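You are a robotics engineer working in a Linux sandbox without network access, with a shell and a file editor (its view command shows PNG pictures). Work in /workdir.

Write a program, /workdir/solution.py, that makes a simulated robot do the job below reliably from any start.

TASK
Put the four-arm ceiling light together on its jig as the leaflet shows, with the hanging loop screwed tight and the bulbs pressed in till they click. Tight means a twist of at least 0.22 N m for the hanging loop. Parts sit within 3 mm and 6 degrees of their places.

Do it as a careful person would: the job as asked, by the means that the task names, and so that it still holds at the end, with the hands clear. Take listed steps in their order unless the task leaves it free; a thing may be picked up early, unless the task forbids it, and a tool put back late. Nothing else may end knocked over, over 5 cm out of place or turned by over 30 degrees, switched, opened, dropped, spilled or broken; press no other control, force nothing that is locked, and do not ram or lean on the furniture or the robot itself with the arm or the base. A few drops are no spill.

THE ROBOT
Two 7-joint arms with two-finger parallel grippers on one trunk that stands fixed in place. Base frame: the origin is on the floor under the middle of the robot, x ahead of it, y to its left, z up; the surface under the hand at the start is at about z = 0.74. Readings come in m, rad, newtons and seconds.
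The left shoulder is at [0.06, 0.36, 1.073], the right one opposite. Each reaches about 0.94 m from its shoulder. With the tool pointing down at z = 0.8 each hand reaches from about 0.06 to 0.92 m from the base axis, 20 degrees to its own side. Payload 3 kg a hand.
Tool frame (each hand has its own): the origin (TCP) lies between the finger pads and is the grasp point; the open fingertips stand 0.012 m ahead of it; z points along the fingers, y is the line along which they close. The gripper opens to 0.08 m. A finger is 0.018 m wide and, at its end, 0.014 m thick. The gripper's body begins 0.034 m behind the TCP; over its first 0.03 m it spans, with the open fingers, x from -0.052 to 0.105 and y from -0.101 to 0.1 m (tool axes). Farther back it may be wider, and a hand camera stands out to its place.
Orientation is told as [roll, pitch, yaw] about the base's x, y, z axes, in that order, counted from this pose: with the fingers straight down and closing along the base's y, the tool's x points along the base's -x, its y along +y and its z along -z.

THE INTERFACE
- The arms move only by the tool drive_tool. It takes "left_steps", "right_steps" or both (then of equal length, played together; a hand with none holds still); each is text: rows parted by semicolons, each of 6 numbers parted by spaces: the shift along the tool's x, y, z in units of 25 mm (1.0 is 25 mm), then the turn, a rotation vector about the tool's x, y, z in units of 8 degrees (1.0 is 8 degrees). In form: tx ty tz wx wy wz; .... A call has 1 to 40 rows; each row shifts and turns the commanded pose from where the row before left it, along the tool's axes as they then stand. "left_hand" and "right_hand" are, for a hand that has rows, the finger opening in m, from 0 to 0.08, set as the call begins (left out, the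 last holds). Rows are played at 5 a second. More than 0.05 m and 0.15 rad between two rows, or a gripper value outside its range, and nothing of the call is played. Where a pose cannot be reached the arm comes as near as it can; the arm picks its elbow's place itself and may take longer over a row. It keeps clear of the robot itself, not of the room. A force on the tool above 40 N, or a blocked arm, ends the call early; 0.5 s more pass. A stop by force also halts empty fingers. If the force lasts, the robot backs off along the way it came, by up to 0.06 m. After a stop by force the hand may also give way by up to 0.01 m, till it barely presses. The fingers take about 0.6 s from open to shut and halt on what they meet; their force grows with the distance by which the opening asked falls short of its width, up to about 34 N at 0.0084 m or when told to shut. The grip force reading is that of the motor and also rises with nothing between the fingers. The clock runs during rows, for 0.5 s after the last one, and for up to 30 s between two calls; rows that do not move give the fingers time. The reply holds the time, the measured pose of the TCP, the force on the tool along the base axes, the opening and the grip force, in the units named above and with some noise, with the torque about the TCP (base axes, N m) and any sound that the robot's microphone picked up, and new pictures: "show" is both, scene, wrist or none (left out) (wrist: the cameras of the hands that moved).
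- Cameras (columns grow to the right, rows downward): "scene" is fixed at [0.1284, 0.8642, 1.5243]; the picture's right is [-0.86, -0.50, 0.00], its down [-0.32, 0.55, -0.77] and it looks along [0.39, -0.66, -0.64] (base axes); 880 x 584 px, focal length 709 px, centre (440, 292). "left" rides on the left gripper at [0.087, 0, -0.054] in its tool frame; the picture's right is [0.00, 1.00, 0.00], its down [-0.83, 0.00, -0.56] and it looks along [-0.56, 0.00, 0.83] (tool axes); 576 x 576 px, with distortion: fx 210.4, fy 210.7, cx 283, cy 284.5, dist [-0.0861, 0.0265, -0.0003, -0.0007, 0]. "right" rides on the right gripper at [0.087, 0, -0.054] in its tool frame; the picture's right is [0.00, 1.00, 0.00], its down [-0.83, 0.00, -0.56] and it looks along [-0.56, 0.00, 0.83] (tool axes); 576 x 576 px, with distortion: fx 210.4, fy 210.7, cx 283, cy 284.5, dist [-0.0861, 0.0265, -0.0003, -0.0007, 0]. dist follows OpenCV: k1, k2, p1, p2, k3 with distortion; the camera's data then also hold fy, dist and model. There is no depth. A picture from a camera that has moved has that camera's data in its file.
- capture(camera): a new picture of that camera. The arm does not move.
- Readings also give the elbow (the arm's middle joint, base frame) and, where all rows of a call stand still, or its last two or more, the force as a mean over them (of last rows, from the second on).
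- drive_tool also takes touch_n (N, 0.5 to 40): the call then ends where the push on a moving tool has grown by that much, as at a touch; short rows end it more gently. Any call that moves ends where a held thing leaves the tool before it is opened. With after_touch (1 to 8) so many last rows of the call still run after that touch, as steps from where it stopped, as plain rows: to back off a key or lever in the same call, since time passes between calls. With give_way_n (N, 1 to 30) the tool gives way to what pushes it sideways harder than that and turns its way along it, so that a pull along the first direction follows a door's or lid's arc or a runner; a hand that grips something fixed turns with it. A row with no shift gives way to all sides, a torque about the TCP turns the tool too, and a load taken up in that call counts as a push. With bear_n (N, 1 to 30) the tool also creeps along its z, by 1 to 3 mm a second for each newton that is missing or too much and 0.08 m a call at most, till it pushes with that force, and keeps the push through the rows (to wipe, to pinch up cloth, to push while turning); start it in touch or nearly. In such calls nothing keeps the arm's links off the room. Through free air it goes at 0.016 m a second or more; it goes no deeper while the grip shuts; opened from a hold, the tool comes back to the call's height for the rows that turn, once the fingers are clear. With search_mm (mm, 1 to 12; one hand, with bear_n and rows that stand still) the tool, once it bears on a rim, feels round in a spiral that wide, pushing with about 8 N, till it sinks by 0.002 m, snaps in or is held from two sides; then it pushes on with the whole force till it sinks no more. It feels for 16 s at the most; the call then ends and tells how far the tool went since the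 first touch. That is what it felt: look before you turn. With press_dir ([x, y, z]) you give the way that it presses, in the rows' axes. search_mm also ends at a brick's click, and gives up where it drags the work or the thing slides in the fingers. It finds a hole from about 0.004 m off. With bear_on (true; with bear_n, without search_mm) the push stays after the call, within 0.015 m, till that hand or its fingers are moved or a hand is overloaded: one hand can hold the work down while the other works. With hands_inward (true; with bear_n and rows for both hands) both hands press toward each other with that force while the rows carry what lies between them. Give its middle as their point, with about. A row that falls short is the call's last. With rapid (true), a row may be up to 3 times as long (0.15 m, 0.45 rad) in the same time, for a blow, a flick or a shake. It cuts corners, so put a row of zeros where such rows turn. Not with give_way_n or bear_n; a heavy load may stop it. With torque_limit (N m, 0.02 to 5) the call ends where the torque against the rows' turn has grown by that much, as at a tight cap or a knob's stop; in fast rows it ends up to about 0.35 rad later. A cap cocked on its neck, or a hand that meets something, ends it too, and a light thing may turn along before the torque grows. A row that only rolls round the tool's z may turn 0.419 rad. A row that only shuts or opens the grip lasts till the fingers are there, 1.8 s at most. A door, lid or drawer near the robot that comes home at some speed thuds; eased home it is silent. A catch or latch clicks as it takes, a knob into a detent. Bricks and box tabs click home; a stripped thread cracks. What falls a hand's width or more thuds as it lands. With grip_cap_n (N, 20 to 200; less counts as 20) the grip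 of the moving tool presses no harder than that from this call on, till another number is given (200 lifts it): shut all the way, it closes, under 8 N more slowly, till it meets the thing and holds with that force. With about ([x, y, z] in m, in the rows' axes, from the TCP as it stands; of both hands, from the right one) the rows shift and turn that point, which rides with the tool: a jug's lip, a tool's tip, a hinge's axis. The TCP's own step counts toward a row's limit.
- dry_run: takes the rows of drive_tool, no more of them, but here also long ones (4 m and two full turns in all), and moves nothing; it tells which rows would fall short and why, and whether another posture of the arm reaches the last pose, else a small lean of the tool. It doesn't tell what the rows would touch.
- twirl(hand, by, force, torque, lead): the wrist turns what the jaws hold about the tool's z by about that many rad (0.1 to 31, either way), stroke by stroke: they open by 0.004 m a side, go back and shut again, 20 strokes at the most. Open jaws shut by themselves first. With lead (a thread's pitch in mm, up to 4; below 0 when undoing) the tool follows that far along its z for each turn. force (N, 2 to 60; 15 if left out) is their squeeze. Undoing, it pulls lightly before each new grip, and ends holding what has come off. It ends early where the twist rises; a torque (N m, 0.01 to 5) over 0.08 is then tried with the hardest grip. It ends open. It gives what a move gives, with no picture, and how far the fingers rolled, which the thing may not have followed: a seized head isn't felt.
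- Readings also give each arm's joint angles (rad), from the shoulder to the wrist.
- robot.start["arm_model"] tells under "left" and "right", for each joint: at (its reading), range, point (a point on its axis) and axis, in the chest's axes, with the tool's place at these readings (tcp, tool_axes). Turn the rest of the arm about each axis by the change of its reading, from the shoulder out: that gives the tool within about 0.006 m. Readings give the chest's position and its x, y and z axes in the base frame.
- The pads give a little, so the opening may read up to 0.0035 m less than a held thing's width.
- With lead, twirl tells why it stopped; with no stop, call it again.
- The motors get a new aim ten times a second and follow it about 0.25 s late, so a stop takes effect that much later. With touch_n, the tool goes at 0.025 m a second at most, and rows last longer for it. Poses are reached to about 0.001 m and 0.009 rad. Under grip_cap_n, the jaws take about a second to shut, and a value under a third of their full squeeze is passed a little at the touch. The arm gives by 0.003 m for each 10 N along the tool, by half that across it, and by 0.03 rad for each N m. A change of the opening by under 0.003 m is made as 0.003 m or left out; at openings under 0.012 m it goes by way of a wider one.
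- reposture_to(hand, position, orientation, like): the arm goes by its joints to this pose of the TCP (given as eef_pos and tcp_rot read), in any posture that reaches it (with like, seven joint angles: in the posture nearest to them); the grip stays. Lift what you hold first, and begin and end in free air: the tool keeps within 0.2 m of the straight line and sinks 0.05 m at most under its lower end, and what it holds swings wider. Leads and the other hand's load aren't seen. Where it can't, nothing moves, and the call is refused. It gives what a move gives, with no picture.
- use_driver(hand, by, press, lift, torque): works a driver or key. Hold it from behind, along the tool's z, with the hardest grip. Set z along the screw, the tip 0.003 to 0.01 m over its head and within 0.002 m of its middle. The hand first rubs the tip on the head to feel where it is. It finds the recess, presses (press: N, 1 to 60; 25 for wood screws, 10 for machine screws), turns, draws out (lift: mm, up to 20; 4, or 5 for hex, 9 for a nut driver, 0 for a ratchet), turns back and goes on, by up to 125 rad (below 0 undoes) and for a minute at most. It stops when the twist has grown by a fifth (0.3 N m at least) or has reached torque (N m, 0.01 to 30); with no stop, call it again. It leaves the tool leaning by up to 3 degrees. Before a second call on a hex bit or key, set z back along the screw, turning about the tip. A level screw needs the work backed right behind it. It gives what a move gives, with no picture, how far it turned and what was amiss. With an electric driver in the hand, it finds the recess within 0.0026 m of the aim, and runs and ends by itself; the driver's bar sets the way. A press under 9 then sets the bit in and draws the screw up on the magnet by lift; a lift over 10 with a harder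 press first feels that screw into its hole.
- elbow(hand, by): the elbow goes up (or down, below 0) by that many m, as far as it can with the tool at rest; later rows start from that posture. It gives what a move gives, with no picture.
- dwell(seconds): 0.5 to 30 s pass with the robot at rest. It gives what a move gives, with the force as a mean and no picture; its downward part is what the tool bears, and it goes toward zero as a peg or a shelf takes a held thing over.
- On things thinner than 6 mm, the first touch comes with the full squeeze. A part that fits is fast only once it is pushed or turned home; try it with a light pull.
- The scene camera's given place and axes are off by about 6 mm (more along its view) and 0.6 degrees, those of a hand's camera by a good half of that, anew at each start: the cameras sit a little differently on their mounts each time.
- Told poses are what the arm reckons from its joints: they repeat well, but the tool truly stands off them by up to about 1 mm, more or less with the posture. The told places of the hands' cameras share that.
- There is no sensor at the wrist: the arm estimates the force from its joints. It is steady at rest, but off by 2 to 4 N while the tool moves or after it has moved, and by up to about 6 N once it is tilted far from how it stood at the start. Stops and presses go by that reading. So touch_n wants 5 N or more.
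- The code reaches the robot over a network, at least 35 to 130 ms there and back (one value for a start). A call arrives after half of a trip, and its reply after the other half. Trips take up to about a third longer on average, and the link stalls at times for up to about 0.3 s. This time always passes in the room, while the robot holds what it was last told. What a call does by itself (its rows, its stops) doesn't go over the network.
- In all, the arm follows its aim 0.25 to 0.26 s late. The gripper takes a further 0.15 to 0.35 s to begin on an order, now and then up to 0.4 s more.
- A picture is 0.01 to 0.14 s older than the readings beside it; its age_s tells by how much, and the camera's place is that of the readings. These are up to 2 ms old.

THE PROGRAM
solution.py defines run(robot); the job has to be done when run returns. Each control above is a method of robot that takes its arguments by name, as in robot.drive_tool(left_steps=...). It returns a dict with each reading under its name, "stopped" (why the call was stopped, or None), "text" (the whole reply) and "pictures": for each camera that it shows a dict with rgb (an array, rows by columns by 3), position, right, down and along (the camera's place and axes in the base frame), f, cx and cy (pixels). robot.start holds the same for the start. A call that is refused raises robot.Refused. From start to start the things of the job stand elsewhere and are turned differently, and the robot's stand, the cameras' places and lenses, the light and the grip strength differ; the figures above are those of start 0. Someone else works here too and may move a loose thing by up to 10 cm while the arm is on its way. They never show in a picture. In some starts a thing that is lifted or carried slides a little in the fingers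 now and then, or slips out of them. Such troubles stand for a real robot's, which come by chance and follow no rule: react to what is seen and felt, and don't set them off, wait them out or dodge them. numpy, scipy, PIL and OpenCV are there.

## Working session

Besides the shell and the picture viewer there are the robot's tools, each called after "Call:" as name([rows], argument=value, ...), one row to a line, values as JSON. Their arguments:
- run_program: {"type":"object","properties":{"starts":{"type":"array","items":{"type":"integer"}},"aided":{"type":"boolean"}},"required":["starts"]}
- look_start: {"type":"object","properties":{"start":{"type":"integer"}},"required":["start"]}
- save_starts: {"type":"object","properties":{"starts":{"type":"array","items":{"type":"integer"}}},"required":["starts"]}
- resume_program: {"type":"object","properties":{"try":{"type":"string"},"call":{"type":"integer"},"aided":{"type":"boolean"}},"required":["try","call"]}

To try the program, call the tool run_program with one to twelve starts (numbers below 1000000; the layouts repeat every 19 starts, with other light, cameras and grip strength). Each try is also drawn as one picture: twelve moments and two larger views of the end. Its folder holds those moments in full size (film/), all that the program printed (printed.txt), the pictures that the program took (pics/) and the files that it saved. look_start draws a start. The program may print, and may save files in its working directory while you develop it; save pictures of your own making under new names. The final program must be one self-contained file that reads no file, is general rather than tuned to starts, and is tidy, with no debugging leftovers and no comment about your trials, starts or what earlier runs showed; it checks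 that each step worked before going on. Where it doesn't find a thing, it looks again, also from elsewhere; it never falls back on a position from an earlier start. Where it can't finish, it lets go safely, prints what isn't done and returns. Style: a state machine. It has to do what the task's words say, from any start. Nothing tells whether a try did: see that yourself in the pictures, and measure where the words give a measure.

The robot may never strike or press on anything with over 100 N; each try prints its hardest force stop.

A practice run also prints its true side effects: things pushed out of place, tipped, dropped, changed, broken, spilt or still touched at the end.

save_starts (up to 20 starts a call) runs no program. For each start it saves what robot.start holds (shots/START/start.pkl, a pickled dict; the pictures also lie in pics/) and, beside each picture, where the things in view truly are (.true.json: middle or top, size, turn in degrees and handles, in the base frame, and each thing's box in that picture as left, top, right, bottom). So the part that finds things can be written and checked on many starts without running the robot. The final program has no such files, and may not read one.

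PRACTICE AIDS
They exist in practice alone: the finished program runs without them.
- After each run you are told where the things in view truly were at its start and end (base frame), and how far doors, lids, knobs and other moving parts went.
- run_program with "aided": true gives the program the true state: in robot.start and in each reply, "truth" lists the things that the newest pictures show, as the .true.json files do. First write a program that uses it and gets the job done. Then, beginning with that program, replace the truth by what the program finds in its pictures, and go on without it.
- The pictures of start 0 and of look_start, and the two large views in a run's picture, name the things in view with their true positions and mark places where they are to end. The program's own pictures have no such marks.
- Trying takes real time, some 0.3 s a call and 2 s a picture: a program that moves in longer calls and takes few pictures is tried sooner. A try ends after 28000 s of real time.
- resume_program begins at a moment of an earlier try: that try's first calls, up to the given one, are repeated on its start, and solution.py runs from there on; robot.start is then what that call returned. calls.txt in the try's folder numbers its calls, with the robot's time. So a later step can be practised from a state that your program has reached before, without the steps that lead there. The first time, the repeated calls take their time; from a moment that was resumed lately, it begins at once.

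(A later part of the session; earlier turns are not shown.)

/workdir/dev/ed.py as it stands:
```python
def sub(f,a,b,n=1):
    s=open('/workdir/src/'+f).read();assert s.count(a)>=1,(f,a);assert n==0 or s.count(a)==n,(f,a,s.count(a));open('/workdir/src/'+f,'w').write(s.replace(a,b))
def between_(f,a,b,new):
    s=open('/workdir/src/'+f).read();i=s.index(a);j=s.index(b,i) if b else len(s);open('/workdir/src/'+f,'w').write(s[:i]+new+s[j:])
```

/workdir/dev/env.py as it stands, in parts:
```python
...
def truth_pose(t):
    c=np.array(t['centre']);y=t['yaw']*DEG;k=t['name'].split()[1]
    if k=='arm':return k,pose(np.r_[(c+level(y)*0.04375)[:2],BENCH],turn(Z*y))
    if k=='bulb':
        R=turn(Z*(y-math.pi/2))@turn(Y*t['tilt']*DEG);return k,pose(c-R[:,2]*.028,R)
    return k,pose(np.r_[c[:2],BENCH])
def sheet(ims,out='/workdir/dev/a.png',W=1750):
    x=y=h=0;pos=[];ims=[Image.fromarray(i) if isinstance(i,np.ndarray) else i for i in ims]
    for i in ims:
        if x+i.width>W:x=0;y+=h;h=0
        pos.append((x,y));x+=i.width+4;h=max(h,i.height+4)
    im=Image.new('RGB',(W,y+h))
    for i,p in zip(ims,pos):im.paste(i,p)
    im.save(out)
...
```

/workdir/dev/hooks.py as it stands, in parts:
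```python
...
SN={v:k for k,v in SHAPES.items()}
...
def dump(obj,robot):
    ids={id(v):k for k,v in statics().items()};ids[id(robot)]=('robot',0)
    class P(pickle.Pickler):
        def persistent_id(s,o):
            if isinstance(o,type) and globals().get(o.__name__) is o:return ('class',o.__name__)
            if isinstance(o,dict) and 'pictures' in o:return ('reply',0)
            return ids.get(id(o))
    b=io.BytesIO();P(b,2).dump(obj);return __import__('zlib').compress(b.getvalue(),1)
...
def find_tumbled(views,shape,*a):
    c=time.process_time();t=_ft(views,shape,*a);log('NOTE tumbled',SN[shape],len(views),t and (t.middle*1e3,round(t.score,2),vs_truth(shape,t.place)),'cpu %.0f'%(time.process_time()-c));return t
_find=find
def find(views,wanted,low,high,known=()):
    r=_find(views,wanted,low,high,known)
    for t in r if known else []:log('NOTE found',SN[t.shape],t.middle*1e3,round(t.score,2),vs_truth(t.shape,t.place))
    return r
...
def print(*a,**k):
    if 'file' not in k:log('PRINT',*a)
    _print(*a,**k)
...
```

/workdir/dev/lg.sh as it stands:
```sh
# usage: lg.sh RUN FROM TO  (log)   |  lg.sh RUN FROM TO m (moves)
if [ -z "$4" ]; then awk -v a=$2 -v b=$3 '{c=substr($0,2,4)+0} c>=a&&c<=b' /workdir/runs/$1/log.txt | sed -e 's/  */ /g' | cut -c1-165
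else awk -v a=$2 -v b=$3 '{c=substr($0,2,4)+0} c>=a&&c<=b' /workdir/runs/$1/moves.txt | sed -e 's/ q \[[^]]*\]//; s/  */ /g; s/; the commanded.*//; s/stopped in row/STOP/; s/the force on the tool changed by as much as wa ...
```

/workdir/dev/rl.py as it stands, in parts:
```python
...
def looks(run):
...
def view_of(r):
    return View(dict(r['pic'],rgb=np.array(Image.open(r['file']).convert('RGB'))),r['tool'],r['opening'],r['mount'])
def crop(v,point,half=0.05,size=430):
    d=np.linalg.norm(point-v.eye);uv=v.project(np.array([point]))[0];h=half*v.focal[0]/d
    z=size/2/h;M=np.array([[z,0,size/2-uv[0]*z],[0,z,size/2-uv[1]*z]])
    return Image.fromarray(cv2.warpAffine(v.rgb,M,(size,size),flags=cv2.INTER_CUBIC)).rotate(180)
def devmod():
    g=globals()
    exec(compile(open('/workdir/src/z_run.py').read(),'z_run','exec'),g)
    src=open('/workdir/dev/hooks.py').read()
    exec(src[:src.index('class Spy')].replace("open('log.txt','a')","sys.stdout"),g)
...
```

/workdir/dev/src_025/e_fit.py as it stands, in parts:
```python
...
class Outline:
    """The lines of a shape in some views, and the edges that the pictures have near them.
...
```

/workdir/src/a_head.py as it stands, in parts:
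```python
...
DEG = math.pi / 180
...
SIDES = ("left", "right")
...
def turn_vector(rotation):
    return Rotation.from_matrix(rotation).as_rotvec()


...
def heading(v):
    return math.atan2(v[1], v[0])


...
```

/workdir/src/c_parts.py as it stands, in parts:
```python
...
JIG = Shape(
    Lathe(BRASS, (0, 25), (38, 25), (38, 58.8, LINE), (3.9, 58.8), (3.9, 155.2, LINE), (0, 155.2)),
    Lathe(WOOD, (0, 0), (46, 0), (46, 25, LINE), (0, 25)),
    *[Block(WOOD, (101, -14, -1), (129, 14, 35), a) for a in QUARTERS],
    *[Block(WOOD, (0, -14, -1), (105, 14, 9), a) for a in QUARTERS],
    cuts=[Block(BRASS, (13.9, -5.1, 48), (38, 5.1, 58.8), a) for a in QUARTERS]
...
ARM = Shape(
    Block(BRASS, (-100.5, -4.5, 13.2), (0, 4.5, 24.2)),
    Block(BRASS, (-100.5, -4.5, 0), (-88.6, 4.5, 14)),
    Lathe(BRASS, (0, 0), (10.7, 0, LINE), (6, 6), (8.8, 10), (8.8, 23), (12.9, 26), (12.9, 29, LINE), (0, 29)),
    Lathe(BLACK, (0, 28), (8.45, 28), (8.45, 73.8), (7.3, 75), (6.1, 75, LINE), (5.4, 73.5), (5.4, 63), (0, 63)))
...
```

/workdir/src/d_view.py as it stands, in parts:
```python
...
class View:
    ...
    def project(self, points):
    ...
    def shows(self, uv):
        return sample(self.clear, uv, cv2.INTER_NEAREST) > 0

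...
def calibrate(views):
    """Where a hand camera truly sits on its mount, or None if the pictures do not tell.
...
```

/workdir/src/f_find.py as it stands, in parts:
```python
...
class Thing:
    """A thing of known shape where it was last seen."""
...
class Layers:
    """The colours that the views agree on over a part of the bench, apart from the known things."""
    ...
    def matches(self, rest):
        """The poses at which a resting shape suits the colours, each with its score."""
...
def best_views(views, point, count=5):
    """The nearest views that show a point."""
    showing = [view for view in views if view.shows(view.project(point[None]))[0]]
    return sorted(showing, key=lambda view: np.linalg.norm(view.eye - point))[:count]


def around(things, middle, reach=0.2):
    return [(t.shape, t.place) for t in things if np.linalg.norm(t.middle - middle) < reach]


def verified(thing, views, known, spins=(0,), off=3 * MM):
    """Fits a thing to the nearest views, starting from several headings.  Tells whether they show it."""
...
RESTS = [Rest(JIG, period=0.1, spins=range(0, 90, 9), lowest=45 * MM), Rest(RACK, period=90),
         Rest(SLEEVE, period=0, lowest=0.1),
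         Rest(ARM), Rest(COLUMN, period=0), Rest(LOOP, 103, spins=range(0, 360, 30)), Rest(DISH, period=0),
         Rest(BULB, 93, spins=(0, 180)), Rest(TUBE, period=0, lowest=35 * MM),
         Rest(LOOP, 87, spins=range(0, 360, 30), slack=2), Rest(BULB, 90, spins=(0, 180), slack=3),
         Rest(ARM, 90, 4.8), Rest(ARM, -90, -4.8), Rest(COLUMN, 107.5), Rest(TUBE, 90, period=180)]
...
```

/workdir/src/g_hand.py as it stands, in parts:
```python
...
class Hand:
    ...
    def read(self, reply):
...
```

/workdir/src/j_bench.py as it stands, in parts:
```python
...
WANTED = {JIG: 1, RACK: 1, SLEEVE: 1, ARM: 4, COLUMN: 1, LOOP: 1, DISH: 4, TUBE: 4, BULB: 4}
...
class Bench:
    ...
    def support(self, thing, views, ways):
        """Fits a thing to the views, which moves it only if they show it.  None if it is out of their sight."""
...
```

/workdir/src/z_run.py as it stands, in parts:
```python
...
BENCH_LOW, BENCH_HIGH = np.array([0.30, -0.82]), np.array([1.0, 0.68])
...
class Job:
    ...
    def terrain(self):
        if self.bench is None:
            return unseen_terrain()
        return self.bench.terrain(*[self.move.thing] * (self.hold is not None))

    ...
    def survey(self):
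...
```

```bash
cd /workdir; cat src/d_view.py src/e_fit.py
```

```text
# ---------------------------------------------------------------- pictures

FAR = np.float32(9)


def sigmoid(x):
    return 0.5 + 0.5 * np.tanh(0.5 * x)


def blur(image, sigma):
    return cv2.GaussianBlur(image, (0, 0), sigma)


def sample(image, uv, how=cv2.INTER_LINEAR):
    """The image at any array of (column, row) positions."""
    flat = uv.reshape(-1, 2)
    padded = np.zeros((len(flat) // 1024 + 1, 1024, 2), np.float32)
    padded.reshape(-1, 2)[:len(flat)] = flat
    values = cv2.remap(image, padded, None, how, borderMode=cv2.BORDER_CONSTANT)
    return values.reshape(-1, *image.shape[2:])[:len(flat)].reshape(*uv.shape[:-1], *image.shape[2:])


class View:
    """One picture of a hand camera, with the pose of the tool at that time."""

    def __init__(self, picture, tool, opening, mount):
        self.rgb = np.asarray(picture["rgb"], np.uint8)
        left, _, right = np.linalg.svd(np.array([picture[k] for k in ("right", "down", "along")]).T)
        self.told = pose(picture["position"], left @ right)
        self.focal = np.array([picture["f"], picture.get("fy", picture["f"])])
        self.centre = np.array([picture["cx"], picture["cy"]])
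        self.lens = np.array(picture.get("dist", np.zeros(5)), float)
        self.tool, self.opening = tool, opening
        self.remount(mount)

    def remount(self, mount):
        """Corrects the camera's told place by the calibration of its mount."""
        self.frame = self.told @ mount
        self.eye = self.frame[:3, 3]
        self.clear = self.past_the_hand()

    def project(self, points):
        q = (points - self.eye.astype(points.dtype)) @ self.frame[:3, :3].astype(points.dtype)
        depth = np.maximum(q[..., 2], 1e-3)
        x, y = q[..., 0] / depth, q[..., 1] / depth
        k1, k2, p1, p2, k3 = self.lens.tolist()
        r2 = np.minimum(x * x + y * y, 6)
        gain = 1 + r2 * (k1 + r2 * (k2 + r2 * k3))
        u = x * gain + 2 * p1 * x * y + p2 * (r2 + 2 * x * x)
        v = y * gain + 2 * p2 * x * y + p1 * (r2 + 2 * y * y)
        return np.stack([u * float(self.focal[0]) + float(self.centre[0]),
                         v * float(self.focal[1]) + float(self.centre[1])], -1)

    def rays(self, uv):
        camera = np.array([[self.focal[0], 0, self.centre[0]], [0, self.focal[1], self.centre[1]], [0, 0, 1]])
        flat = cv2.undistortPointsIter(uv.reshape(-1, 1, 2).astype(float), camera, self.lens, None, None,
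                                       (cv2.TERM_CRITERIA_COUNT, 25, 0))[:, 0]
        return unit(np.c_[flat, np.ones(len(flat))] @ self.frame[:3, :3].T).reshape(*uv.shape[:-1], 3)

    def past_the_hand(self):
        """Mask of the pixels that the hand itself leaves free."""
        height, width = self.rgb.shape[:2]
        edge = self.project(apply(self.tool, np.array([[0.029, y, -0.032] for y in np.linspace(-0.1, 0.1, 21)])))
        hand = np.zeros((height, width), np.uint8)
        cv2.fillPoly(hand, [np.int32(np.vstack([edge, [[2 * width, 2 * height], [-width, 2 * height]]]))], 1)
        hand[:2], hand[:, :2], hand[:, -2:] = 1, 1, 1
        for finger in self.project(apply(self.tool, finger_sections(self.opening))):
            for corners in np.concatenate([finger[:-1], finger[1:]], 1):
                cv2.fillConvexPoly(hand, cv2.convexHull(np.int32(np.round(corners))), 1)
        return 1 - cv2.dilate(hand, np.ones((3, 3)))

    def shows(self, uv):
        return sample(self.clear, uv, cv2.INTER_NEAREST) > 0

    def free_depth(self, things, alike=(BRASS, BLACK, PALE, WOOD), margin=2.5 * MM):
        """How far each pixel sees before it meets one of the things; 0 on the hand and on the colours given."""
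        depth = self.clear.astype(np.float32) * FAR
        for thing in things:
            points = apply(thing.place, thing.shape.points)
            away, uv = np.linalg.norm(points - self.eye, axis=1), np.rint(self.project(points)).astype(int)
            inside = ((uv >= 0) & (uv < depth.shape[::-1])).all(1)
            if inside.any():
                size = min(15, math.ceil(margin * self.focal[0] / away.mean()))
                reach = np.where(np.isin(thing.shape.colours, alike), 0, away + 2 * margin).astype(np.float32)
                dots = np.full_like(depth, FAR)
                np.minimum.at(dots, (uv[inside, 1], uv[inside, 0]), reach[inside])
                depth = np.minimum(depth, cv2.erode(dots, np.ones((2 * size + 1,) * 2)))
        return depth

    def against_bench(self):
        """Brightness, redness and yellowness of each pixel against the bare bench round it."""
        logs = np.log(blur(self.rgb.astype(np.float32), 0.7) + 6)
        red, green, blue = cv2.split(logs)
        tones = cv2.merge([(red + green) / 2, red - green, green - blue])
        small = np.ascontiguousarray(tones[2::4, 2::4])
        rows, columns = np.mgrid[2:tones.shape[0]:4, 2:tones.shape[1]:4]
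        ray = self.rays(np.stack([columns, rows], -1))
        spot = self.eye + ray * ((BENCH - self.eye[2]) / np.minimum(ray[..., 2], -1e-3))[..., None]
        over = (self.clear[2::4, 2::4] > 0) & (np.abs(spot[..., 0] - 0.62) < 0.34) & (np.abs(spot[..., 1]) < 0.7)
        wooden = over & (small[..., 1] + small[..., 2] > 0.3)
        known = small[wooden] if wooden.sum() > 50 else small.reshape(-1, 3)
        usual = np.median(known[known[:, 0] >= np.percentile(known[:, 0], 30)], 0)
        bench = np.broadcast_to(usual, small.shape)
        for _ in range(3):
            off = (small - bench) / np.float32([0.45, 0.05, 0.08])
            weight = np.exp(-0.5 * (off * off).sum(-1, keepdims=True)) * self.clear[2::4, 2::4, None]
            bench = (blur(small * weight, 7) + 0.02 * usual) / (blur(weight, 7)[..., None] + 0.02)
        return tones - cv2.resize(bench, tones.shape[1::-1])

    def colours(self):
        """How surely (0 to 255) each pixel is brass, black, pale, or of any colour but that of wood."""
        bright, red, yellow = cv2.split(self.against_bench())
        brass = sigmoid((yellow - 0.8 * red - 0.1) / 0.02)
        black = sigmoid((-bright - 0.62) / 0.08)
        grey = sigmoid((-yellow - red - 0.09) / 0.02)
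        foreign = np.maximum.reduce([grey, sigmoid((red - 0.3) / 0.02), brass * sigmoid((bright + 0.9) / 0.08)])
        return np.uint8(cv2.merge([brass, black, grey * (1 - brass) * (1 - black), foreign]) * 255)


def calibrate(views):
    """Where a hand camera truly sits on its mount, or None if the pictures do not tell.

    Specks of the bench must fall on the same spot in all views."""
    told = np.array([view.told for view in views])

    def mount_of(x):
        return pose(x[:3], turn(x[3:]))

    def on_bench(x, which, rays):
        frames = (told @ mount_of(x))[which]
        down = np.einsum("nij,nj->ni", frames[:, :3, :3], rays)
        return frames[:, :2, 3] + down[:, :2] * ((BENCH - frames[:, 2, 3]) / down[:, 2])[:, None]

    def misfit(x):
        gaps = on_bench(x, first, rays) - on_bench(x, second, partners)
        return np.r_[gaps.ravel(), 0.03 * x] / MM

    x = np.zeros(6)
    for cell, reach in ((1.5 * MM, 18), (1.0 * MM, 4)):
        first, second, rays, partners = matched_specks(views, cell, reach)
        if len(first) < 40:
            return None
        for scale in (4, 1.2, 0.4):
            x = least_squares(misfit, x, loss="cauchy", f_scale=scale, x_scale=MM).x
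        for view in views:
            view.remount(mount_of(x))
    return mount_of(x) if np.median(np.abs(misfit(x))) < 0.8 else None


def matched_specks(views, cell, reach, half=8):
    """Pairs of views, with their rays (camera axes) to the same speck of the bench."""
    grid = np.stack(np.meshgrid(np.arange(0.25, 1.0, cell), np.arange(-0.7, 0.7, cell), [BENCH], indexing="ij"), -1)
    grid = grid[:, :, 0].astype(np.float32)
    maps = []
    for view in views:
        uv = view.project(grid)
        tones = sample(view.against_bench(), uv, cv2.INTER_CUBIC)
        soft = blur(tones, 2 * MM / cell)
        steep = np.hypot(grid[..., 0] - view.eye[0], grid[..., 1] - view.eye[1]) < 1.35 * (view.eye[2] - BENCH)
        bare = steep & view.shows(uv) & view.shows(uv + [0, 15])
        bare &= (soft[..., 0] > -0.6) & (np.abs(soft[..., 1]) < 0.06) & (np.abs(soft[..., 2]) < 0.14)
        grain = blur(tones[..., 0], 1.2 * MM / cell) - blur(tones[..., 0], 4 * MM / cell)
        maps.append((grain, cv2.erode(bare.astype(np.uint8), np.ones((2 * half + 5,) * 2))))
    pairs, span = [], half + reach
    for i, (grain, bare) in enumerate(maps):
        inner = np.pad(bare[span:-span, span:-span], span)
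        specks = cv2.goodFeaturesToTrack(grain, 60, 0.02, 12, mask=inner, blockSize=7)
        for c, r in ([] if specks is None else specks[:, 0].astype(int)):
            patch = grain[r - half:r + half + 1, c - half:c + half + 1]
            for j, (other, other_bare) in enumerate(maps):
                if j == i or not other_bare[r, c]:
                    continue
                area = other[r - span:r + span + 1, c - span:c + span + 1]
                peak = sharp_peak(cv2.matchTemplate(area, patch, cv2.TM_CCOEFF_NORMED))
                if peak is not None:
                    spots = grid[r, c], grid[r, c] + np.r_[(peak - reach) * cell, 0]
                    pairs.append((i, j, *[apply(inverse(views[k].frame), p) for k, p in zip((i, j), spots)]))
    return [np.array(column) for column in zip(*pairs)] if pairs else [[]] * 4


def sharp_peak(score):
    """Row and column, to a fraction, of a match that is good and sharp in both directions."""
    r, c = np.unravel_index(score.argmax(), score.shape)
    if score[r, c] < 0.75 or min(r, c) == 0 or max(r, c) == len(score) - 1:
        return None
    s = score[r - 1:r + 2, c - 1:c + 2].astype(float)
    cross = (s[2, 2] + s[0, 0] - s[2, 0] - s[0, 2]) / 4
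    bend = -np.array([[s[2, 1] + s[0, 1] - 2 * s[1, 1], cross], [cross, s[1, 2] + s[1, 0] - 2 * s[1, 1]]])
    if np.linalg.eigvalsh(bend)[0] < 0.02:
        return None
    return np.linalg.solve(bend, [(s[2, 1] - s[0, 1]) / 2, (s[1, 2] - s[1, 0]) / 2]) + [r, c]


# ------------------------------------------------- measuring by the outline

def shifts(*vectors):
    """Ways in which a pose may be off: one row (shift, turn about the origin) for each."""
    return [np.r_[v, 0, 0, 0] for v in vectors]


def turns(pivot, *vectors):
    return [np.r_[np.cross(pivot, v), v] for v in vectors]


def moved(matrix, twist):
    pivot = matrix[:3, 3]
    return shifted(turned_about(matrix, twist[3:], pivot), twist[:3] + np.cross(twist[3:], pivot))


class Outline:
    """The lines of a shape in some views, and the edges that the pictures have near them.

    For a carried shape the pose is told in the tool frame."""

    STEP = 0.25     # pixels between the samples across a line

    def __init__(self, shape, place, views, others=(), carried=False):
        self.sights = []
        for view in views:
            carrier = view.tool if carried else np.eye(4)
            frame = carrier @ place
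            away = np.linalg.norm(apply(frame, shape.middle) - view.eye)
            points, tangents = shape.outline(apply(inverse(frame), view.eye), np.clip(away / 110, MM, 3 * MM))
            points, tangents = apply(frame, points), tangents @ frame[:3, :3].T
            seen = view.shows(view.project(points))
            for other, other_place in others:
                back = inverse(other_place)
                seen[seen] = ~other.hides(apply(back, points[seen]), apply(back, view.eye), 0.3 * MM)
            if seen.any():
                points, uv = points[seen], view.project(points[seen])
                along = unit(view.project(points + tangents[seen] * 1e-4) - uv)
                across = along[:, ::-1] * [1, -1]
                gain = np.stack([((view.project(points + axis * 1e-5) - uv) * across).sum(1) / 1e-5
                                 for axis in carrier[:3, :3].T], 1)
                lever = np.c_[gain, np.cross(apply(inverse(carrier), points), gain)]
                self.sights.append((view, uv, along, across, lever))
        self.levers = np.vstack([np.zeros((0, 6))] + [sight[-1] for sight in self.sights])

    def edges(self, reach):
        """For each sample, the strength (0 to 1) of the edges at each offset, and their exact offsets."""
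        ticks = np.arange(-round(reach / self.STEP) - 3, round(reach / self.STEP) + 4) * self.STEP
        strengths, offsets = [], []
        for view, uv, along, across, _ in self.sights:
            spots = uv[:, None] + ticks[:, None] * across[:, None]
            before, middle, after = (sample(view.rgb, spots + k * along[:, None], cv2.INTER_CUBIC).astype(np.float32)
                                     for k in (-0.9, 0, 0.9))
            colour = (before + middle + after) / 3
            rise = np.linalg.norm(colour[:, 4:] - colour[:, :-4], axis=-1)
            slant = np.linalg.norm(after - before, axis=-1)[:, 3:-3] / 1.8
            faint = 4 + 0.07 * colour.mean(-1)[:, 3:-3]
            low, top, high = rise[:, :-2], rise[:, 1:-1], rise[:, 2:]
            peak = (top >= low) & (top > high) & view.shows(spots[:, 3:-3])
            strengths.append(peak * top ** 2 / (top ** 2 + faint ** 2 + 2 * slant ** 2))
            offsets.append(ticks[3:-3] + self.STEP * peak * 0.5 * (low - high) / np.minimum(low + high - 2 * top, -1e-6))
        return np.vstack(strengths), np.vstack(offsets)

    def best_match(self, ways):
        """The amounts of the given ways of moving that bring most lines onto edges."""
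        slopes = self.levers @ ways.T
        reach = float(np.clip(2.2 * np.percentile(np.linalg.norm(slopes, axis=1), 90), 2, 24))
        strength, _ = self.edges(reach)
        rows, middle = np.arange(len(slopes)), strength.shape[1] // 2
        chance = np.random.default_rng(0)
        tries, scatter = np.zeros((1, len(ways))), 1.1
        for width in (max(reach / 6, 1.0), max(reach / 12, 0.8), 0.7, 0.6):
            wide = cv2.GaussianBlur(strength.astype(np.float32), (0, 1), width / self.STEP) * width / self.STEP * 2.5
            wide = np.pad(np.minimum(wide, 1), ((0, 0), (1, 1)))
            tries = np.repeat(tries, 600 // len(tries), 0)
            tries = tries + scatter * chance.standard_normal(tries.shape)
            columns = np.clip(np.rint(tries @ slopes.T / self.STEP) + middle + 1, 0, wide.shape[1] - 1).astype(int)
            scores = wide[rows, columns].mean(1) - 0.006 * (tries ** 2).sum(1)
            tries, scatter = tries[np.argsort(-scores)[:12]], scatter * 0.35
        return tries[0]

    def nearest_edges(self, reach):
        strength, offset = self.edges(reach)
        chosen = np.arange(len(offset)), (strength * np.exp(-0.5 * (offset / (0.6 * reach)) ** 2)).argmax(1)
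        return strength[chosen], offset[chosen]

    def support(self):
        """The share of the lines that lie on an edge."""
        if len(self.levers) < 12:
            return 0.0
        strength, offset = self.nearest_edges(1.5)
        return float(np.mean(strength * np.exp(-0.5 * (offset / 0.7) ** 2)))


def measure(shape, place, views, ways, others=(), carried=False):
    """Fits a pose to the pictures.  Returns it with the share of the outline that agrees."""
    ways, gone = np.array(ways), np.zeros(len(ways))
    for reach in (None, 2.5, 1.5, 1.5):
        outline = Outline(shape, place, views, others, carried)
        if len(outline.levers) < 12:
            return place, 0.0
        if reach is None:
            step = outline.best_match(ways)
        else:
            slopes, step = outline.levers @ ways.T, np.zeros(len(ways))
            strength, offset = outline.nearest_edges(reach)
            for _ in range(6):
                weight = strength / (1 + ((offset - slopes @ step) / (0.3 * reach)) ** 2)
                step = np.linalg.solve(slopes.T @ (slopes * weight[:, None]) + 1.5 * np.eye(len(ways)),
                                       slopes.T @ (weight * offset) - 1.5 * gone)
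        place, gone = moved(place, step @ ways), gone + step
    return place, Outline(shape, place, views, others, carried).support()
```

```bash
cd /workdir; cat > /tmp/e1.py <<'E'
exec(open('/workdir/dev/ed.py').read())
sub('z_run.py',"        return self.bench.terrain(*[self.move.thing] * (self.hold is not None))","        return self.bench.terrain() if self.hold is None else self.bench.terrain(self.move.thing)")
E
python /tmp/e1.py; cat dev/env.py; cat > dev/v1.py <<'E'
exec(open('/workdir/dev/rl.py').read())
L=looks('026_start11');print(list(L))
vs={s:[view_of(r) for r in L.values() if r['side']==s] for s in SIDES}
for s in SIDES:
    m=calibrate(vs[s]);print(s,len(vs[s]),None if m is None else (m[:3,3]*1e3,np.degrees(turn_vector(m[:3,:3]))))
views=vs['left']+vs['right']
T=_find(views,WANTED,BENCH_LOW,BENCH_HIGH) if '_find' in globals() else find(views,WANTED,BENCH_LOW,BENCH_HIGH)
for t in T:print(SN[t.shape],t.middle*1e3,round(t.score,2))
for t in list(L.values())[0]['truth']:print(t['name'],np.array(t['centre'])*1e3)
E
python dev/v1.py
```

```text
import glob,pickle,time,sys,os,json
for _f in sorted(glob.glob('/workdir/src/[a-y]_*.py')): exec(compile(open(_f).read(),_f,'exec'))
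from PIL import Image,ImageDraw
np.set_printoptions(precision=2,suppress=True,linewidth=200)
def tool_of(r,side):
    a=r[side+'_tcp_rot'];return pose(r[side+'_eef_pos'],tool_rotation(a[2],a[1],a[0]))
def survey(n,cal=True):
    st,o=pickle.load(open(glob.glob(f'/workdir/runs/00[567]_start{n}/survey.pkl')[0],'rb'))
    cf=f'/workdir/dev/cal{n}.pkl';C=pickle.load(open(cf,'rb')) if cal and os.path.exists(cf) else {}
    vs={s:[View(r['pictures'][s],tool_of(r,s),r[s+'_width'],C[s] if C else np.eye(4)) for r in o if r['side']==s] for s in SIDES}
    T={}
    for r in [st]+o:
        for t in r['truth']:T[(t['name'],tuple(np.round(t['centre'],2)))]=t
    return st,vs,list(T.values())
def truth_pose(t):
    c=np.array(t['centre']);y=t['yaw']*DEG;k=t['name'].split()[1]
    if k=='arm':return k,pose(np.r_[(c+level(y)*0.04375)[:2],BENCH],turn(Z*y))
    if k=='bulb':
        R=turn(Z*(y-math.pi/2))@turn(Y*t['tilt']*DEG);return k,pose(c-R[:,2]*.028,R)
    return k,pose(np.r_[c[:2],BENCH])
def sheet(ims,out='/workdir/dev/a.png',W=1750):
    x=y=h=0;pos=[];ims=[Image.fromarray(i) if isinstance(i,np.ndarray) else i for i in ims]
    for i in ims:
        if x+i.width>W:x=0;y+=h;h=0
        pos.append((x,y));x+=i.width+4;h=max(h,i.height+4)
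    im=Image.new('RGB',(W,y+h))
    for i,p in zip(ims,pos):im.paste(i,p)
    im.save(out)
def overlay(items,v,size=430,pad=8,flip=True,focus=None):
    """items: (shape, world pose)"""
    uvs=[]
    for S,T in items:
        p,t=S.outline(apply(inverse(T),v.eye),max(1.0*MM,np.linalg.norm(T[:3,3]-v.eye)/150));uv=v.project(apply(T,p));uvs.append(uv[v.shows(uv)])
    uv=uvs[0] if focus is None else v.project(np.array(focus))
    if len(uv)==0:return Image.new('RGB',(20,20))
    lo=np.clip(uv.min(0)-pad,0,575);hi=np.clip(uv.max(0)+pad,0,575);z=size/max(max(hi-lo),1)
    M=np.array([[z,0,-lo[0]*z],[0,z,-lo[1]*z]]);im=cv2.warpAffine(v.rgb,M,tuple(np.maximum((hi-lo)*z,2).astype(int)),flags=cv2.INTER_CUBIC)
    for k,uv in enumerate(uvs):
        for u in (uv-lo)*z:cv2.circle(im,tuple(np.round(u).astype(int)),1,[(0,255,255),(255,0,255),(0,255,0)][k%3],-1)
    im=Image.fromarray(im)
    return im.rotate(180) if flip else im
SH={'arm':ARM,'column':COLUMN,'dish':DISH,'tube':TUBE,'bulb':BULB,'loop':LOOP}
def saved(run):
    S=pickle.load(open(glob.glob(f'/workdir/runs/{run}*/saved.pkl')[0],'rb'))
    def f(v):return [f(x) for x in v] if isinstance(v,list) else View(*v['view']) if isinstance(v,dict) and 'view' in v else v
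    return {k:f(v) for k,v in S.items()}
[5, 7, 9, 11, 14, 16, 19, 21, 26, 28, 30, 32, 35, 37, 40, 42]
left 8 (array([-0.2,  1.8, -3.6]), array([ 0.1,  0.2, -0.2]))
right 8 (array([-3.2,  1.8,  4.3]), array([-0.2,  0.4,  0.1]))
JIG [651.1 -20.  817.1] 0.52
RACK [ 721.3 -404.9  747. ] 0.6
SLEEVE [ 751.5 -640.7  815. ] 0.51
ARM [472.3 186.4 777.5] 0.58
ARM [638.3 410.1 777.5] 0.59
ARM [739.7 386.5 777.5] 0.5
COLUMN [658.  227.7 782.5] 0.65
DISH [539.  -60.9 747.1] 0.56
DISH [523.6  84.3 747.1] 0.56
DISH [ 631.3 -202.4  747.1] 0.43
DISH [ 643.4 -103.2  747.1] 0.58
BULB [ 447.8 -138.9  751.9] 0.58
BULB [ 801.  -438.7  752.9] 0.52
BULB [ 556.7 -188.2  752.1] 0.61
BULB [ 660.6 -482.9  752.5] 0.56
TUBE [ 563.6 -339.5  760.6] 0.47
TUBE [ 511.9 -364.   760.6] 0.47
TUBE [ 622.4 -334.7  760.6] 0.48
TUBE [ 735.  -189.9  760.6] 0.51
LOOP [678.   40.4 753.9] 0.48
light arm [738. 386. 777.]
glass dish [522.  85. 747.]
candle tube [ 563. -340.  760.]
light arm [471. 187. 777.]
glass dish [ 631. -202.  747.]
candle tube [ 734. -190.  760.]
light arm [638. 410. 777.]
glass dish [538. -60. 747.]
candle tube [ 622. -334.  760.]
light arm [946. 213. 777.]
glass dish [ 642. -103.  747.]
candle tube [ 511. -364.  760.]
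brass column [657. 228. 783.]
candle bulb [ 447. -139.  752.]
candle bulb [ 555. -187.  752.]
candle bulb [ 659. -483.  752.]
```

```bash
cd /workdir; cat > dev/v2.py <<'E'
exec(open('/workdir/dev/rl.py').read())
st,vs,T=survey(11)
for t in T:
    if 'arm' in t['name']:print(t['name'],np.array(t['centre'])*1e3,t['yaw'])
L=looks('026_start11')
for c,r in L.items():print(c,r['side'],[np.round(np.array(t['centre'])*1e3) for t in r['truth'] if 'arm' in t['name']])
ims=[]
for c,r in L.items():
    v=view_of(r);p=np.array([.946,.213,.777])
    if v.shows(v.project(p[None]))[0]:ims.append(crop(v,p,0.14,340))
sheet(ims)
E
python dev/v2.py; ls shots/ ; cat shots/11/pics/000_scene.true.json | head -c 1500
```

```text
light arm [738. 386. 777.] -128.0
light arm [471. 187. 777.] -15.0
light arm [638. 410. 777.] -85.0
light arm [946. 213. 777.] 178.0
5 left [array([738., 386., 777.]), array([471., 187., 777.]), array([638., 410., 777.]), array([946., 213., 777.])]
7 left [array([738., 386., 777.]), array([471., 187., 777.]), array([638., 410., 777.]), array([946., 213., 777.])]
9 left [array([738., 386., 777.]), array([471., 187., 777.]), array([638., 410., 777.]), array([946., 213., 777.])]
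11 left [array([738., 386., 777.]), array([471., 187., 777.]), array([638., 410., 777.]), array([946., 213., 777.])]
14 left [array([738., 386., 777.]), array([471., 187., 777.]), array([638., 410., 777.]), array([946., 213., 777.])]
16 left [array([738., 386., 777.]), array([471., 187., 777.]), array([638., 410., 777.]), array([946., 213., 777.])]
19 left [array([738., 386., 777.]), array([471., 187., 777.]), array([638., 410., 777.]), array([946., 213., 777.])]
21 left [array([738., 386., 777.]), array([471., 187., 777.]), array([638., 410., 777.]), array([946., 213., 777.])]
26 right [array([738., 386., 777.]), array([471., 187., 777.]), array([638., 410., 777.]), array([946., 213., 777.])]
28 right [array([738., 386., 777.]), array([471., 187., 777.]), array([638., 410., 777.]), array([946., 213., 777.])]
30 right [array([738., 386., 777.]), array([471., 187., 777.]), array([638., 410., 777.]), array([946., 213., 777.])]
32 right [array([738., 386., 777.]), array([471., 187., 777.]), array([638., 410., 777.]), array([946., 213., 777.])]
35 right [array([738., 386., 777.]), array([471., 187., 777.]), array([638., 410., 777.]), array([946., 213., 777.])]
37 right [array([738., 386., 777.]), array([471., 187., 777.]), array([638., 410., 777.]), array([946., 213., 777.])]
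40 right [array([738., 386., 777.]), array([471., 187., 777.]), array([638., 410., 777.]), array([946., 213., 777.])]
42 right [array([738., 386., 777.]), array([471., 187., 777.]), array([638., 410., 777.]), array([946., 213., 777.])]
0
1
10
11
12
13
14
15
16
17
18
2
3
4
5
6
7
8
9
{"time_s": 0.0, "things": [{"name": "light arm", "centre": [0.738, 0.386, 0.777], "size": [0.114, 0.026, 0.075], "yaw": -128.0, "tilt": 0, "foot_top_z": [0.74, 0.815], "box": [205, 408, 293, 460]}, {"name": "glass dish", "centre": [0.522, 0.085, 0.747], "size": [0.058, 0.058, 0.014], "yaw": -65.0, "tilt": 0, "foot_top_z": [0.74, 0.754], "box": [492, 366, 533, 403]}, {"name": "candle tube", "centre": [0.563, -0.34, 0.76], "size": [0.024, 0.024, 0.041], "yaw": -67.0, "tilt": 0, "foot_top_z": [0.74, 0.781], "box": [628, 197, 646, 223]}, {"name": "light arm", "centre": [0.471, 0.187, 0.777], "size": [0.114, 0.026, 0.075], "yaw": -15.0, "tilt": 0, "foot_top_z": [0.74, 0.815], "box": [470, 401, 531, 493]}, {"name": "glass dish", "centre": [0.631, -0.202, 0.747], "size": [0.058, 0.058, 0.014], "yaw": 159.0, "tilt": 0, "foot_top_z": [0.74, 0.754], "box": [542, 227, 577, 254]}, {"name": "candle tube", "centre": [0.734, -0.19, 0.76], "size": [0.024, 0.024, 0.041], "yaw": -66.0, "tilt": 0, "foot_top_z": [0.74, 0.781], "box": [499, 200, 514, 226]}, {"name": "light arm", "centre": [0.638, 0.41, 0.777], "size": [0.114, 0.026, 0.075], "yaw": -85.0, "tilt": 0, "foot_top_z": [0.74, 0.815], "box": [252, 447, 321, 544]}, {"name": "glass dish", "centre": [0.538, -0.06, 0.747], "size": [0.058, 0.058, 0.014], "yaw": -12.0, "tilt": 0, "foot_top_z": [0.74, 0.754], "box": [541, 302, 579, 334]}, {"name": "candle tube", "centre": [0.622, -0.334, 0.76], "size": [0.024, 0.024, 0.041], "yaw": 75.0, "tilt"
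```

View /workdir/dev/a.png

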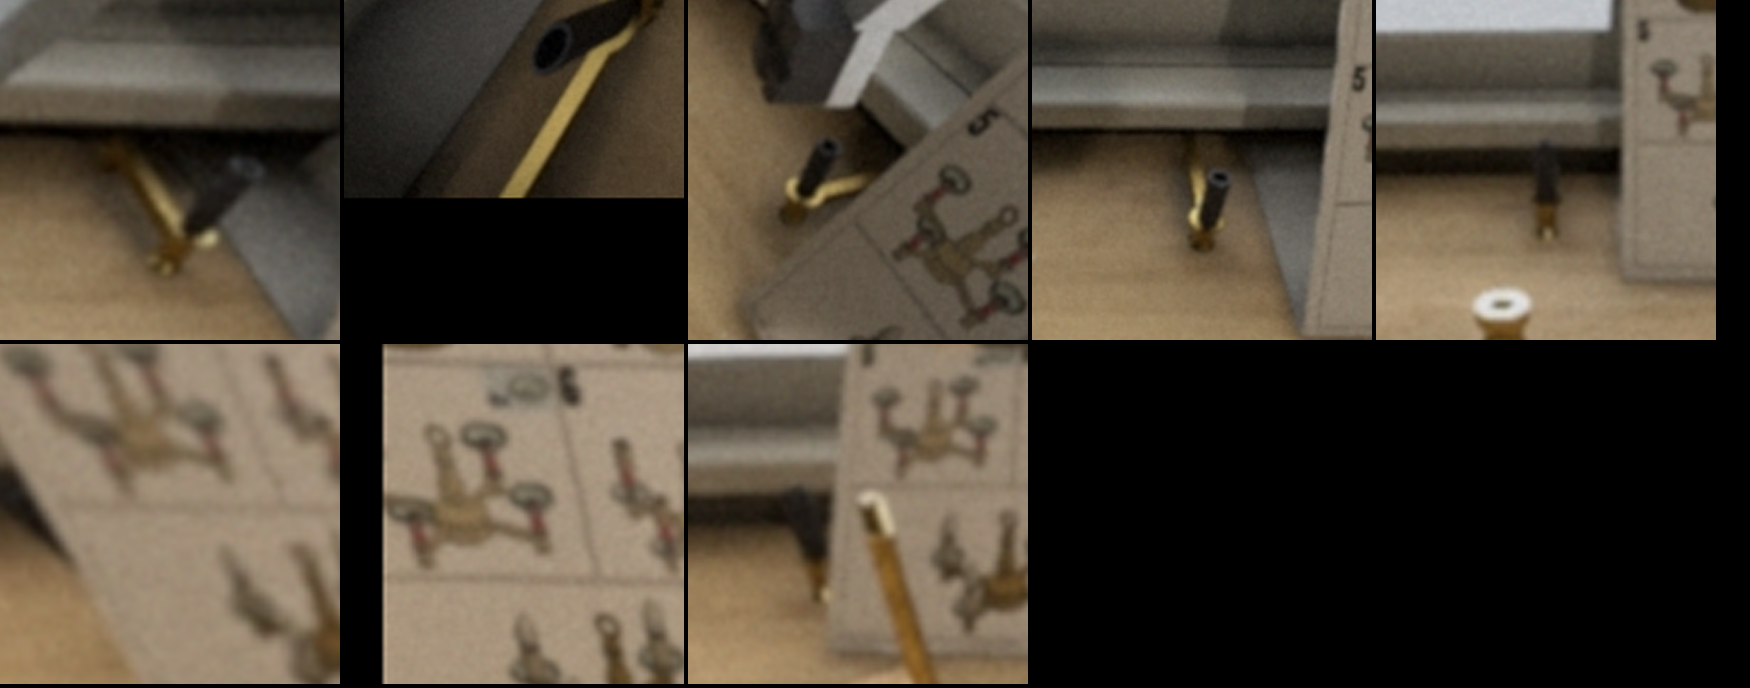

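```bash
cd /workdir; cat > dev/v3.py <<'E'
exec(open('/workdir/dev/rl.py').read())
L=looks('026_start11')
vs={s:[view_of(r) for r in L.values() if r['side']==s] for s in SIDES}
for s in SIDES:m=calibrate(vs[s])
views=vs['left']+vs['right']
T=find(views,WANTED,BENCH_LOW,BENCH_HIGH)
lay=Layers(views,BENCH_LOW,BENCH_HIGH,[t for t in T if t.shape is not ARM][:0])
rest=RESTS[3]
for pl,s in sorted(lay.matches(rest),key=lambda m:-m[1]):
    t=Thing(rest,pl);print(t.middle*1e3,heading(pl[:3,0])/DEG,round(s,2))
tr=[t for t in list(L.values())[0]['truth'] if 'arm' in t['name']][3]
k,P=truth_pose(tr)
t=Thing(rest,P);print(verified(t,views,T),t.score,t.middle*1e3)
for v in best_views(views,t.middle,8):print(v.eye*1e3,Outline(ARM,t.place,[v]).support())
t2=find_tumbled(views,ARM,BENCH_LOW,BENCH_HIGH,T);print(t2 and (t2.middle*1e3,t2.score))
ims=[Image.open('shots/11/pics/000_scene.png')]+[Image.fromarray(v.rgb).rotate(180) for v in (views[2],views[5],views[6])]
sheet(ims,W=1500)
E
python dev/v3.py
```

```text
[471.  185.  777.5] -16.031777312203566 0.66
[639.  407.  777.5] -82.33890457732097 0.58
[738.  386.  777.5] -127.92505457208915 0.57
[945.  215.  777.5] 178.20040452500297 0.56
[870.  188.  777.5] 41.44195454069836 0.45
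[858.  215.  777.5] 4.144195454069837 0.45
[903.  173.  777.5] 95.31649544360624 0.44
[537.  209.  777.5] -123.78085911801931 0.42
[930.  248.  777.5] -136.21344548022884 0.41
[909.  260.  777.5] -94.77149093953047 0.41
[507.  215.  777.5] -82.33890457732097 0.41
[555.  164.  777.5] 169.9120136168633 0.41
[477.  146.  777.5] 37.297759086628524 0.4
[642.   29.  777.5] -49.185340944762245 0.35
[606.  344.  777.5] 29.009368178488856 0.35
[654.  -46.  777.5] 70.45132271918722 0.35
[636.  -34.  777.5] 41.44195454069836 0.35
[678.  392.  777.5] -140.35764093429867 0.35
[603.  377.  777.5] -16.031777312203566 0.34
[963.  170.  777.5] 95.31649544360624 0.34
[672.   41.  777.5] -90.62729548546062 0.34
[675.  335.  777.5] 132.61425453023477 0.34
[690.   35.  777.5] -115.49246820987966 0.33
[711.  -19.  777.5] 157.47942725465379 0.33
[981.  173.  777.5] 120.18166816802525 0.32
[996.  242.  777.5] -136.21344548022884 0.32
[ 837.  -736.   777.5] -7.743386404063921 0.31
[ 909.  -742.   777.5] 178.20040452500297 0.31
[726.  317.  777.5] 103.60488635174592 0.3
[999.  215.  777.5] 178.20040452500297 0.3
[753.  338.  777.5] 165.76781816279345 0.3
[669.  -13.  777.5] -144.50183638836853 0.29
[669.  299.  777.5] -103.05988184767016 0.28
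[645.  215.  777.5] 74.59551817325705 0.28
False 0.4103640249361189 [947.6 213.4 777.5]
[ 781.8  350.3 1088. ] 0.626972970967199
[ 661.1  320.1 1072.7] 0.4666497161719512
[ 629.4   17.9 1087.5] 0.46128815845214327
[396.2 200.5 986.8] 0.43675581762783056
[ 666.9 -323.2 1068.5] 0.12943883520395214
[ 403.8 -203.1  983.6] 0.18758454868995966
[ 491.6  679.7 1117.6] 0.48897170451055705
[ 367.5 -523.4 1092. ] 0.12112496675715745
None
```

View /workdir/dev/a.png

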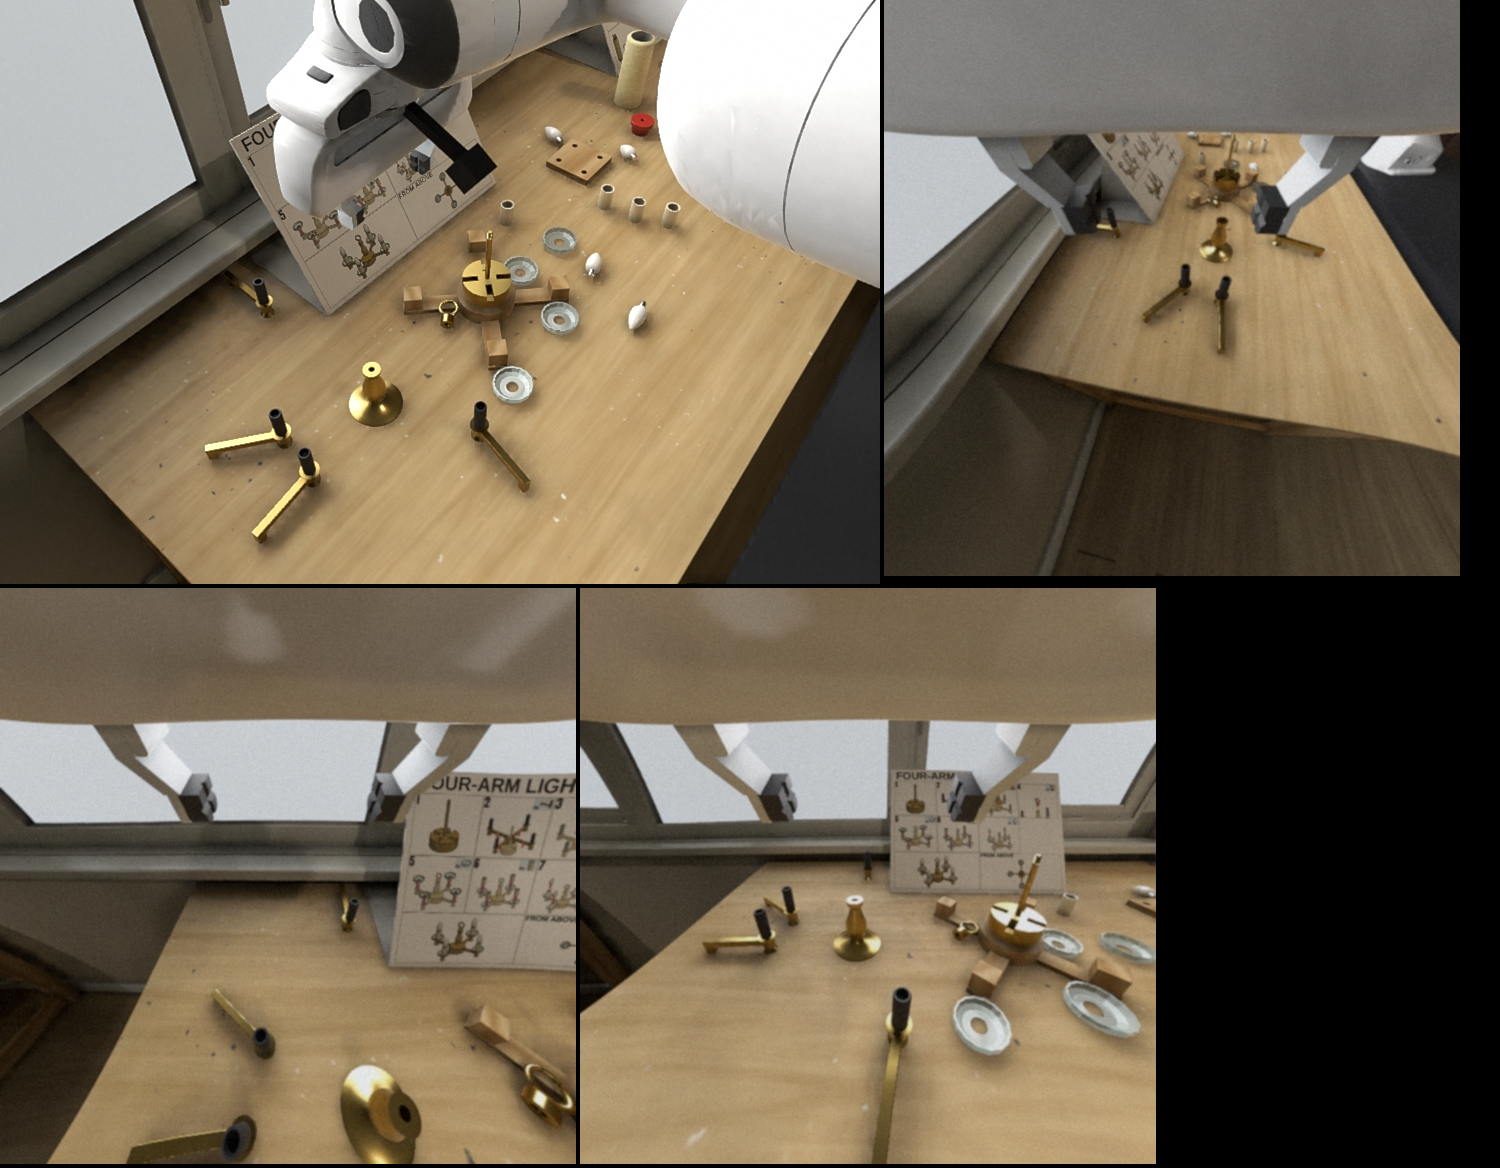

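```bash
cd /workdir; cat > dev/v4.py <<'E'
exec(open('/workdir/dev/rl.py').read())
part=int(sys.argv[1])
runs=sorted(os.path.basename(p) for p in glob.glob('/workdir/runs/02[456]_start*') if os.path.exists(p+'/looks.pkl'))
_ver=verified
out=[]
for run in runs[part::2]:
    L=list(looks(run).values())[:16]
    vs={s:[view_of(r) for r in L if r['side']==s] for s in SIDES}
    for s in SIDES:m=calibrate(vs[s])
    views=vs['left']+vs['right'];rec=[]
    def verified(thing,views,known,*a,**k):
        r=_ver(thing,views,known,*a,**k)
        if thing.score>0.25:
            near=best_views(views,thing.middle);others=around(known,thing.middle)
            os_=[Outline(thing.shape,thing.place,[v],others) for v in near]
            rec.append((SN[thing.shape],thing.middle,thing.score,[(round(o.support(),2),len(o.levers)) for o in os_],r))
        return r
    W={k:v+3 for k,v in WANTED.items()};W[JIG]=1
    T=find(views,W,BENCH_LOW,BENCH_HIGH)
    out.append((run,rec,L[0]['truth']))
    print(run,collections.Counter(SN[t.shape] for t in T),flush=True)
pickle.dump(out,open(f'/workdir/dev/ver{part}.pkl','wb'))
E
(python dev/v4.py 0 > /tmp/o0 2>&1 &  python dev/v4.py 1 > /tmp/o1 2>&1; wait); cat /tmp/o0 /tmp/o1 | sed 's/Counter//'
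```

```text
Still running in the background as job /tmp/bash_jobs.1000/5b714d91ef20 (pid 6157).
```

```bash
cd /workdir; sh dev/lg.sh 026_start9 112 260 | grep -v settle | grep -v "^\[.*\] [A-Z]* \[" | head -50; cat > dev/v5.py <<'E'
exec(open('/workdir/dev/rl.py').read())
L=looks('026_start9')
ims=[]
for c,r in L.items():
    if 120<c<135:
        v=view_of(r);ims.append(crop(v,np.array([.854,.265,.75]),0.2,430))
sheet(ims)
E
python dev/v5.py
```

```text
[ 112 473] support ARM [850.2 312.8 777.5] 0.77 ERR [ 1.2 -0.1 0.5] tilt 0.0/0 dyaw -0.3
[ 112 473] GRASP
[ 115 479] grip w 16.4
[ 116 480] CARRY
[ 118 485] ! ['heard: thud']
[ 120 488] PRINT injected drop ARM [ 866.1 242.9 1049.9]
[ 120 488] ROUTE FAILED left [ 567.8 -100.7 884. ] the held thing left the tool
[ 121 490] PRINT The arm slipped out of the fingers.
[ 122 491] SEARCH
[ 128 510] support LOOP [734.5 189.8 747.4] 0.67 
[ 128 510] NOTE found ARM [854.3 265. 749.5] 0.68 ERR [ 0.3 -0. -0.5] tilt 90.7/90 dyaw 0.1
[ 128 510] missing {} cal 2 cpu 1.5
[ 128 510] CHOOSE
[ 128 510] MOVE left ARM [401.3 178.9 777.5] cost 0.6 along 66 aside 0 skew 0 pitch -20 open 31 yaw -225 -> SEAT [ 568.2 -100.8 775. ] cpu 0.7
[ 128 510] APPROACH
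[ 131 530] support ARM [400.6 178.5 777.5] 0.68 ERR [-0.5 -0.5 0.5] tilt 0.0/0 dyaw 0.1
[ 131 530] support TUBE [459.6 239.5 760.6] 0.76 ERR [-0.3 -0.5 0.5] tilt 0.0/0
[ 131 530] GRASP
[ 134 536] grip w 16.7
[ 135 538] CARRY
[ 137 552] INSERT
[ 138 553] seat sup 0.56 moved [ 0.2 -1.3 -0.2] [ 0. 0. -0.] [ 568.3 -102. 774.8]
[ 140 556] seat sup 0.55 moved [ 0.2 -1.1 -0.4] [ 0. 0. -0.] [ 568.4 -101.9 774.6]
[ 142 560] RELEASE
[ 145 564] seat sup 0.62 moved [-0.3 -1.2 -0.6] [ 0. 0. -0.1] [ 567.7 -101.9 774.4]
[ 145 564] support ARM [599.5 -71. 812.7] 0.78 ERR [-0.6 -1. 0.7] tilt 0.1/0 dyaw -0.3
[ 145 564] CHOOSE
[ 145 564] MOVE left ARM [564.8 295.5 777.5] cost 0.5 along 66 aside 0 skew 0 pitch 0 open 31 yaw 30 -> SEAT [731. 61.7 775. ] cpu 0.5
[ 145 564] APPROACH
[ 148 582] support ARM [564.6 296.4 777.5] 0.76 ERR [-0.4 0.4 0.5] tilt 0.0/0 dyaw -0.6
[ 148 582] support ARM [646.5 254.9 777.5] 0.84 ERR [-0.5 1. 0.5] tilt 0.0/0 dyaw -0.6
[ 148 582] GRASP
[ 151 588] grip w 16.7
[ 152 590] CARRY
[ 154 595] ! ['heard: thud']
[ 156 598] PRINT injected drop ARM [649.1 267.8 989.9]
[ 156 598] ROUTE FAILED left [731. 61.7 882.3] the held thing left the tool
[ 157 599] PRINT The arm slipped out of the fingers.
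[ 158 600] SEARCH
[ 164 623] support ARM [652.7 256.6 777.5] 0.74 ERR [-0.3 -0.4 0.5] tilt 0.0/0 dyaw 0.7
[ 164 623] support COLUMN [667.6 76.5 782.5] 0.72 ERR [-0.4 -0.5 -0.5] tilt 0.0/0
[ 164 623] support LOOP [734. 189.8 747.9] 0.67 
[ 164 623] support TUBE [460.5 239.9 760.6] 0.72 ERR [ 0.6 -0.1 0.5] tilt 0.0/0
[ 164 623] support TUBE [514.7 91.6 760.6] 0.78 ERR [-0.3 0.6 0.5] tilt 0.0/0
[ 164 623] NOTE found ARM [552.9 208.1 749.9] 0.68 ERR [-0.1 0.2 -0.1] tilt 90.1/90 dyaw 0.3
[ 164 623] missing {} cal 2 cpu 3.0
[ 164 623] CHOOSE
[ 164 623] MOVE left ARM [652.7 256.6 777.5] cost 0.4 along 66 aside 0 skew 0 pitch 0 open 31 yaw 30 -> SEAT [731. 61.7 775. ] cpu 0.7
[ 164 623] APPROACH
[ 166 633] support ARM [652.8 257.2 777.5] 0.8 ERR [-0.2 0.2 0.5] tilt 0.0/0 dyaw 0.0
```

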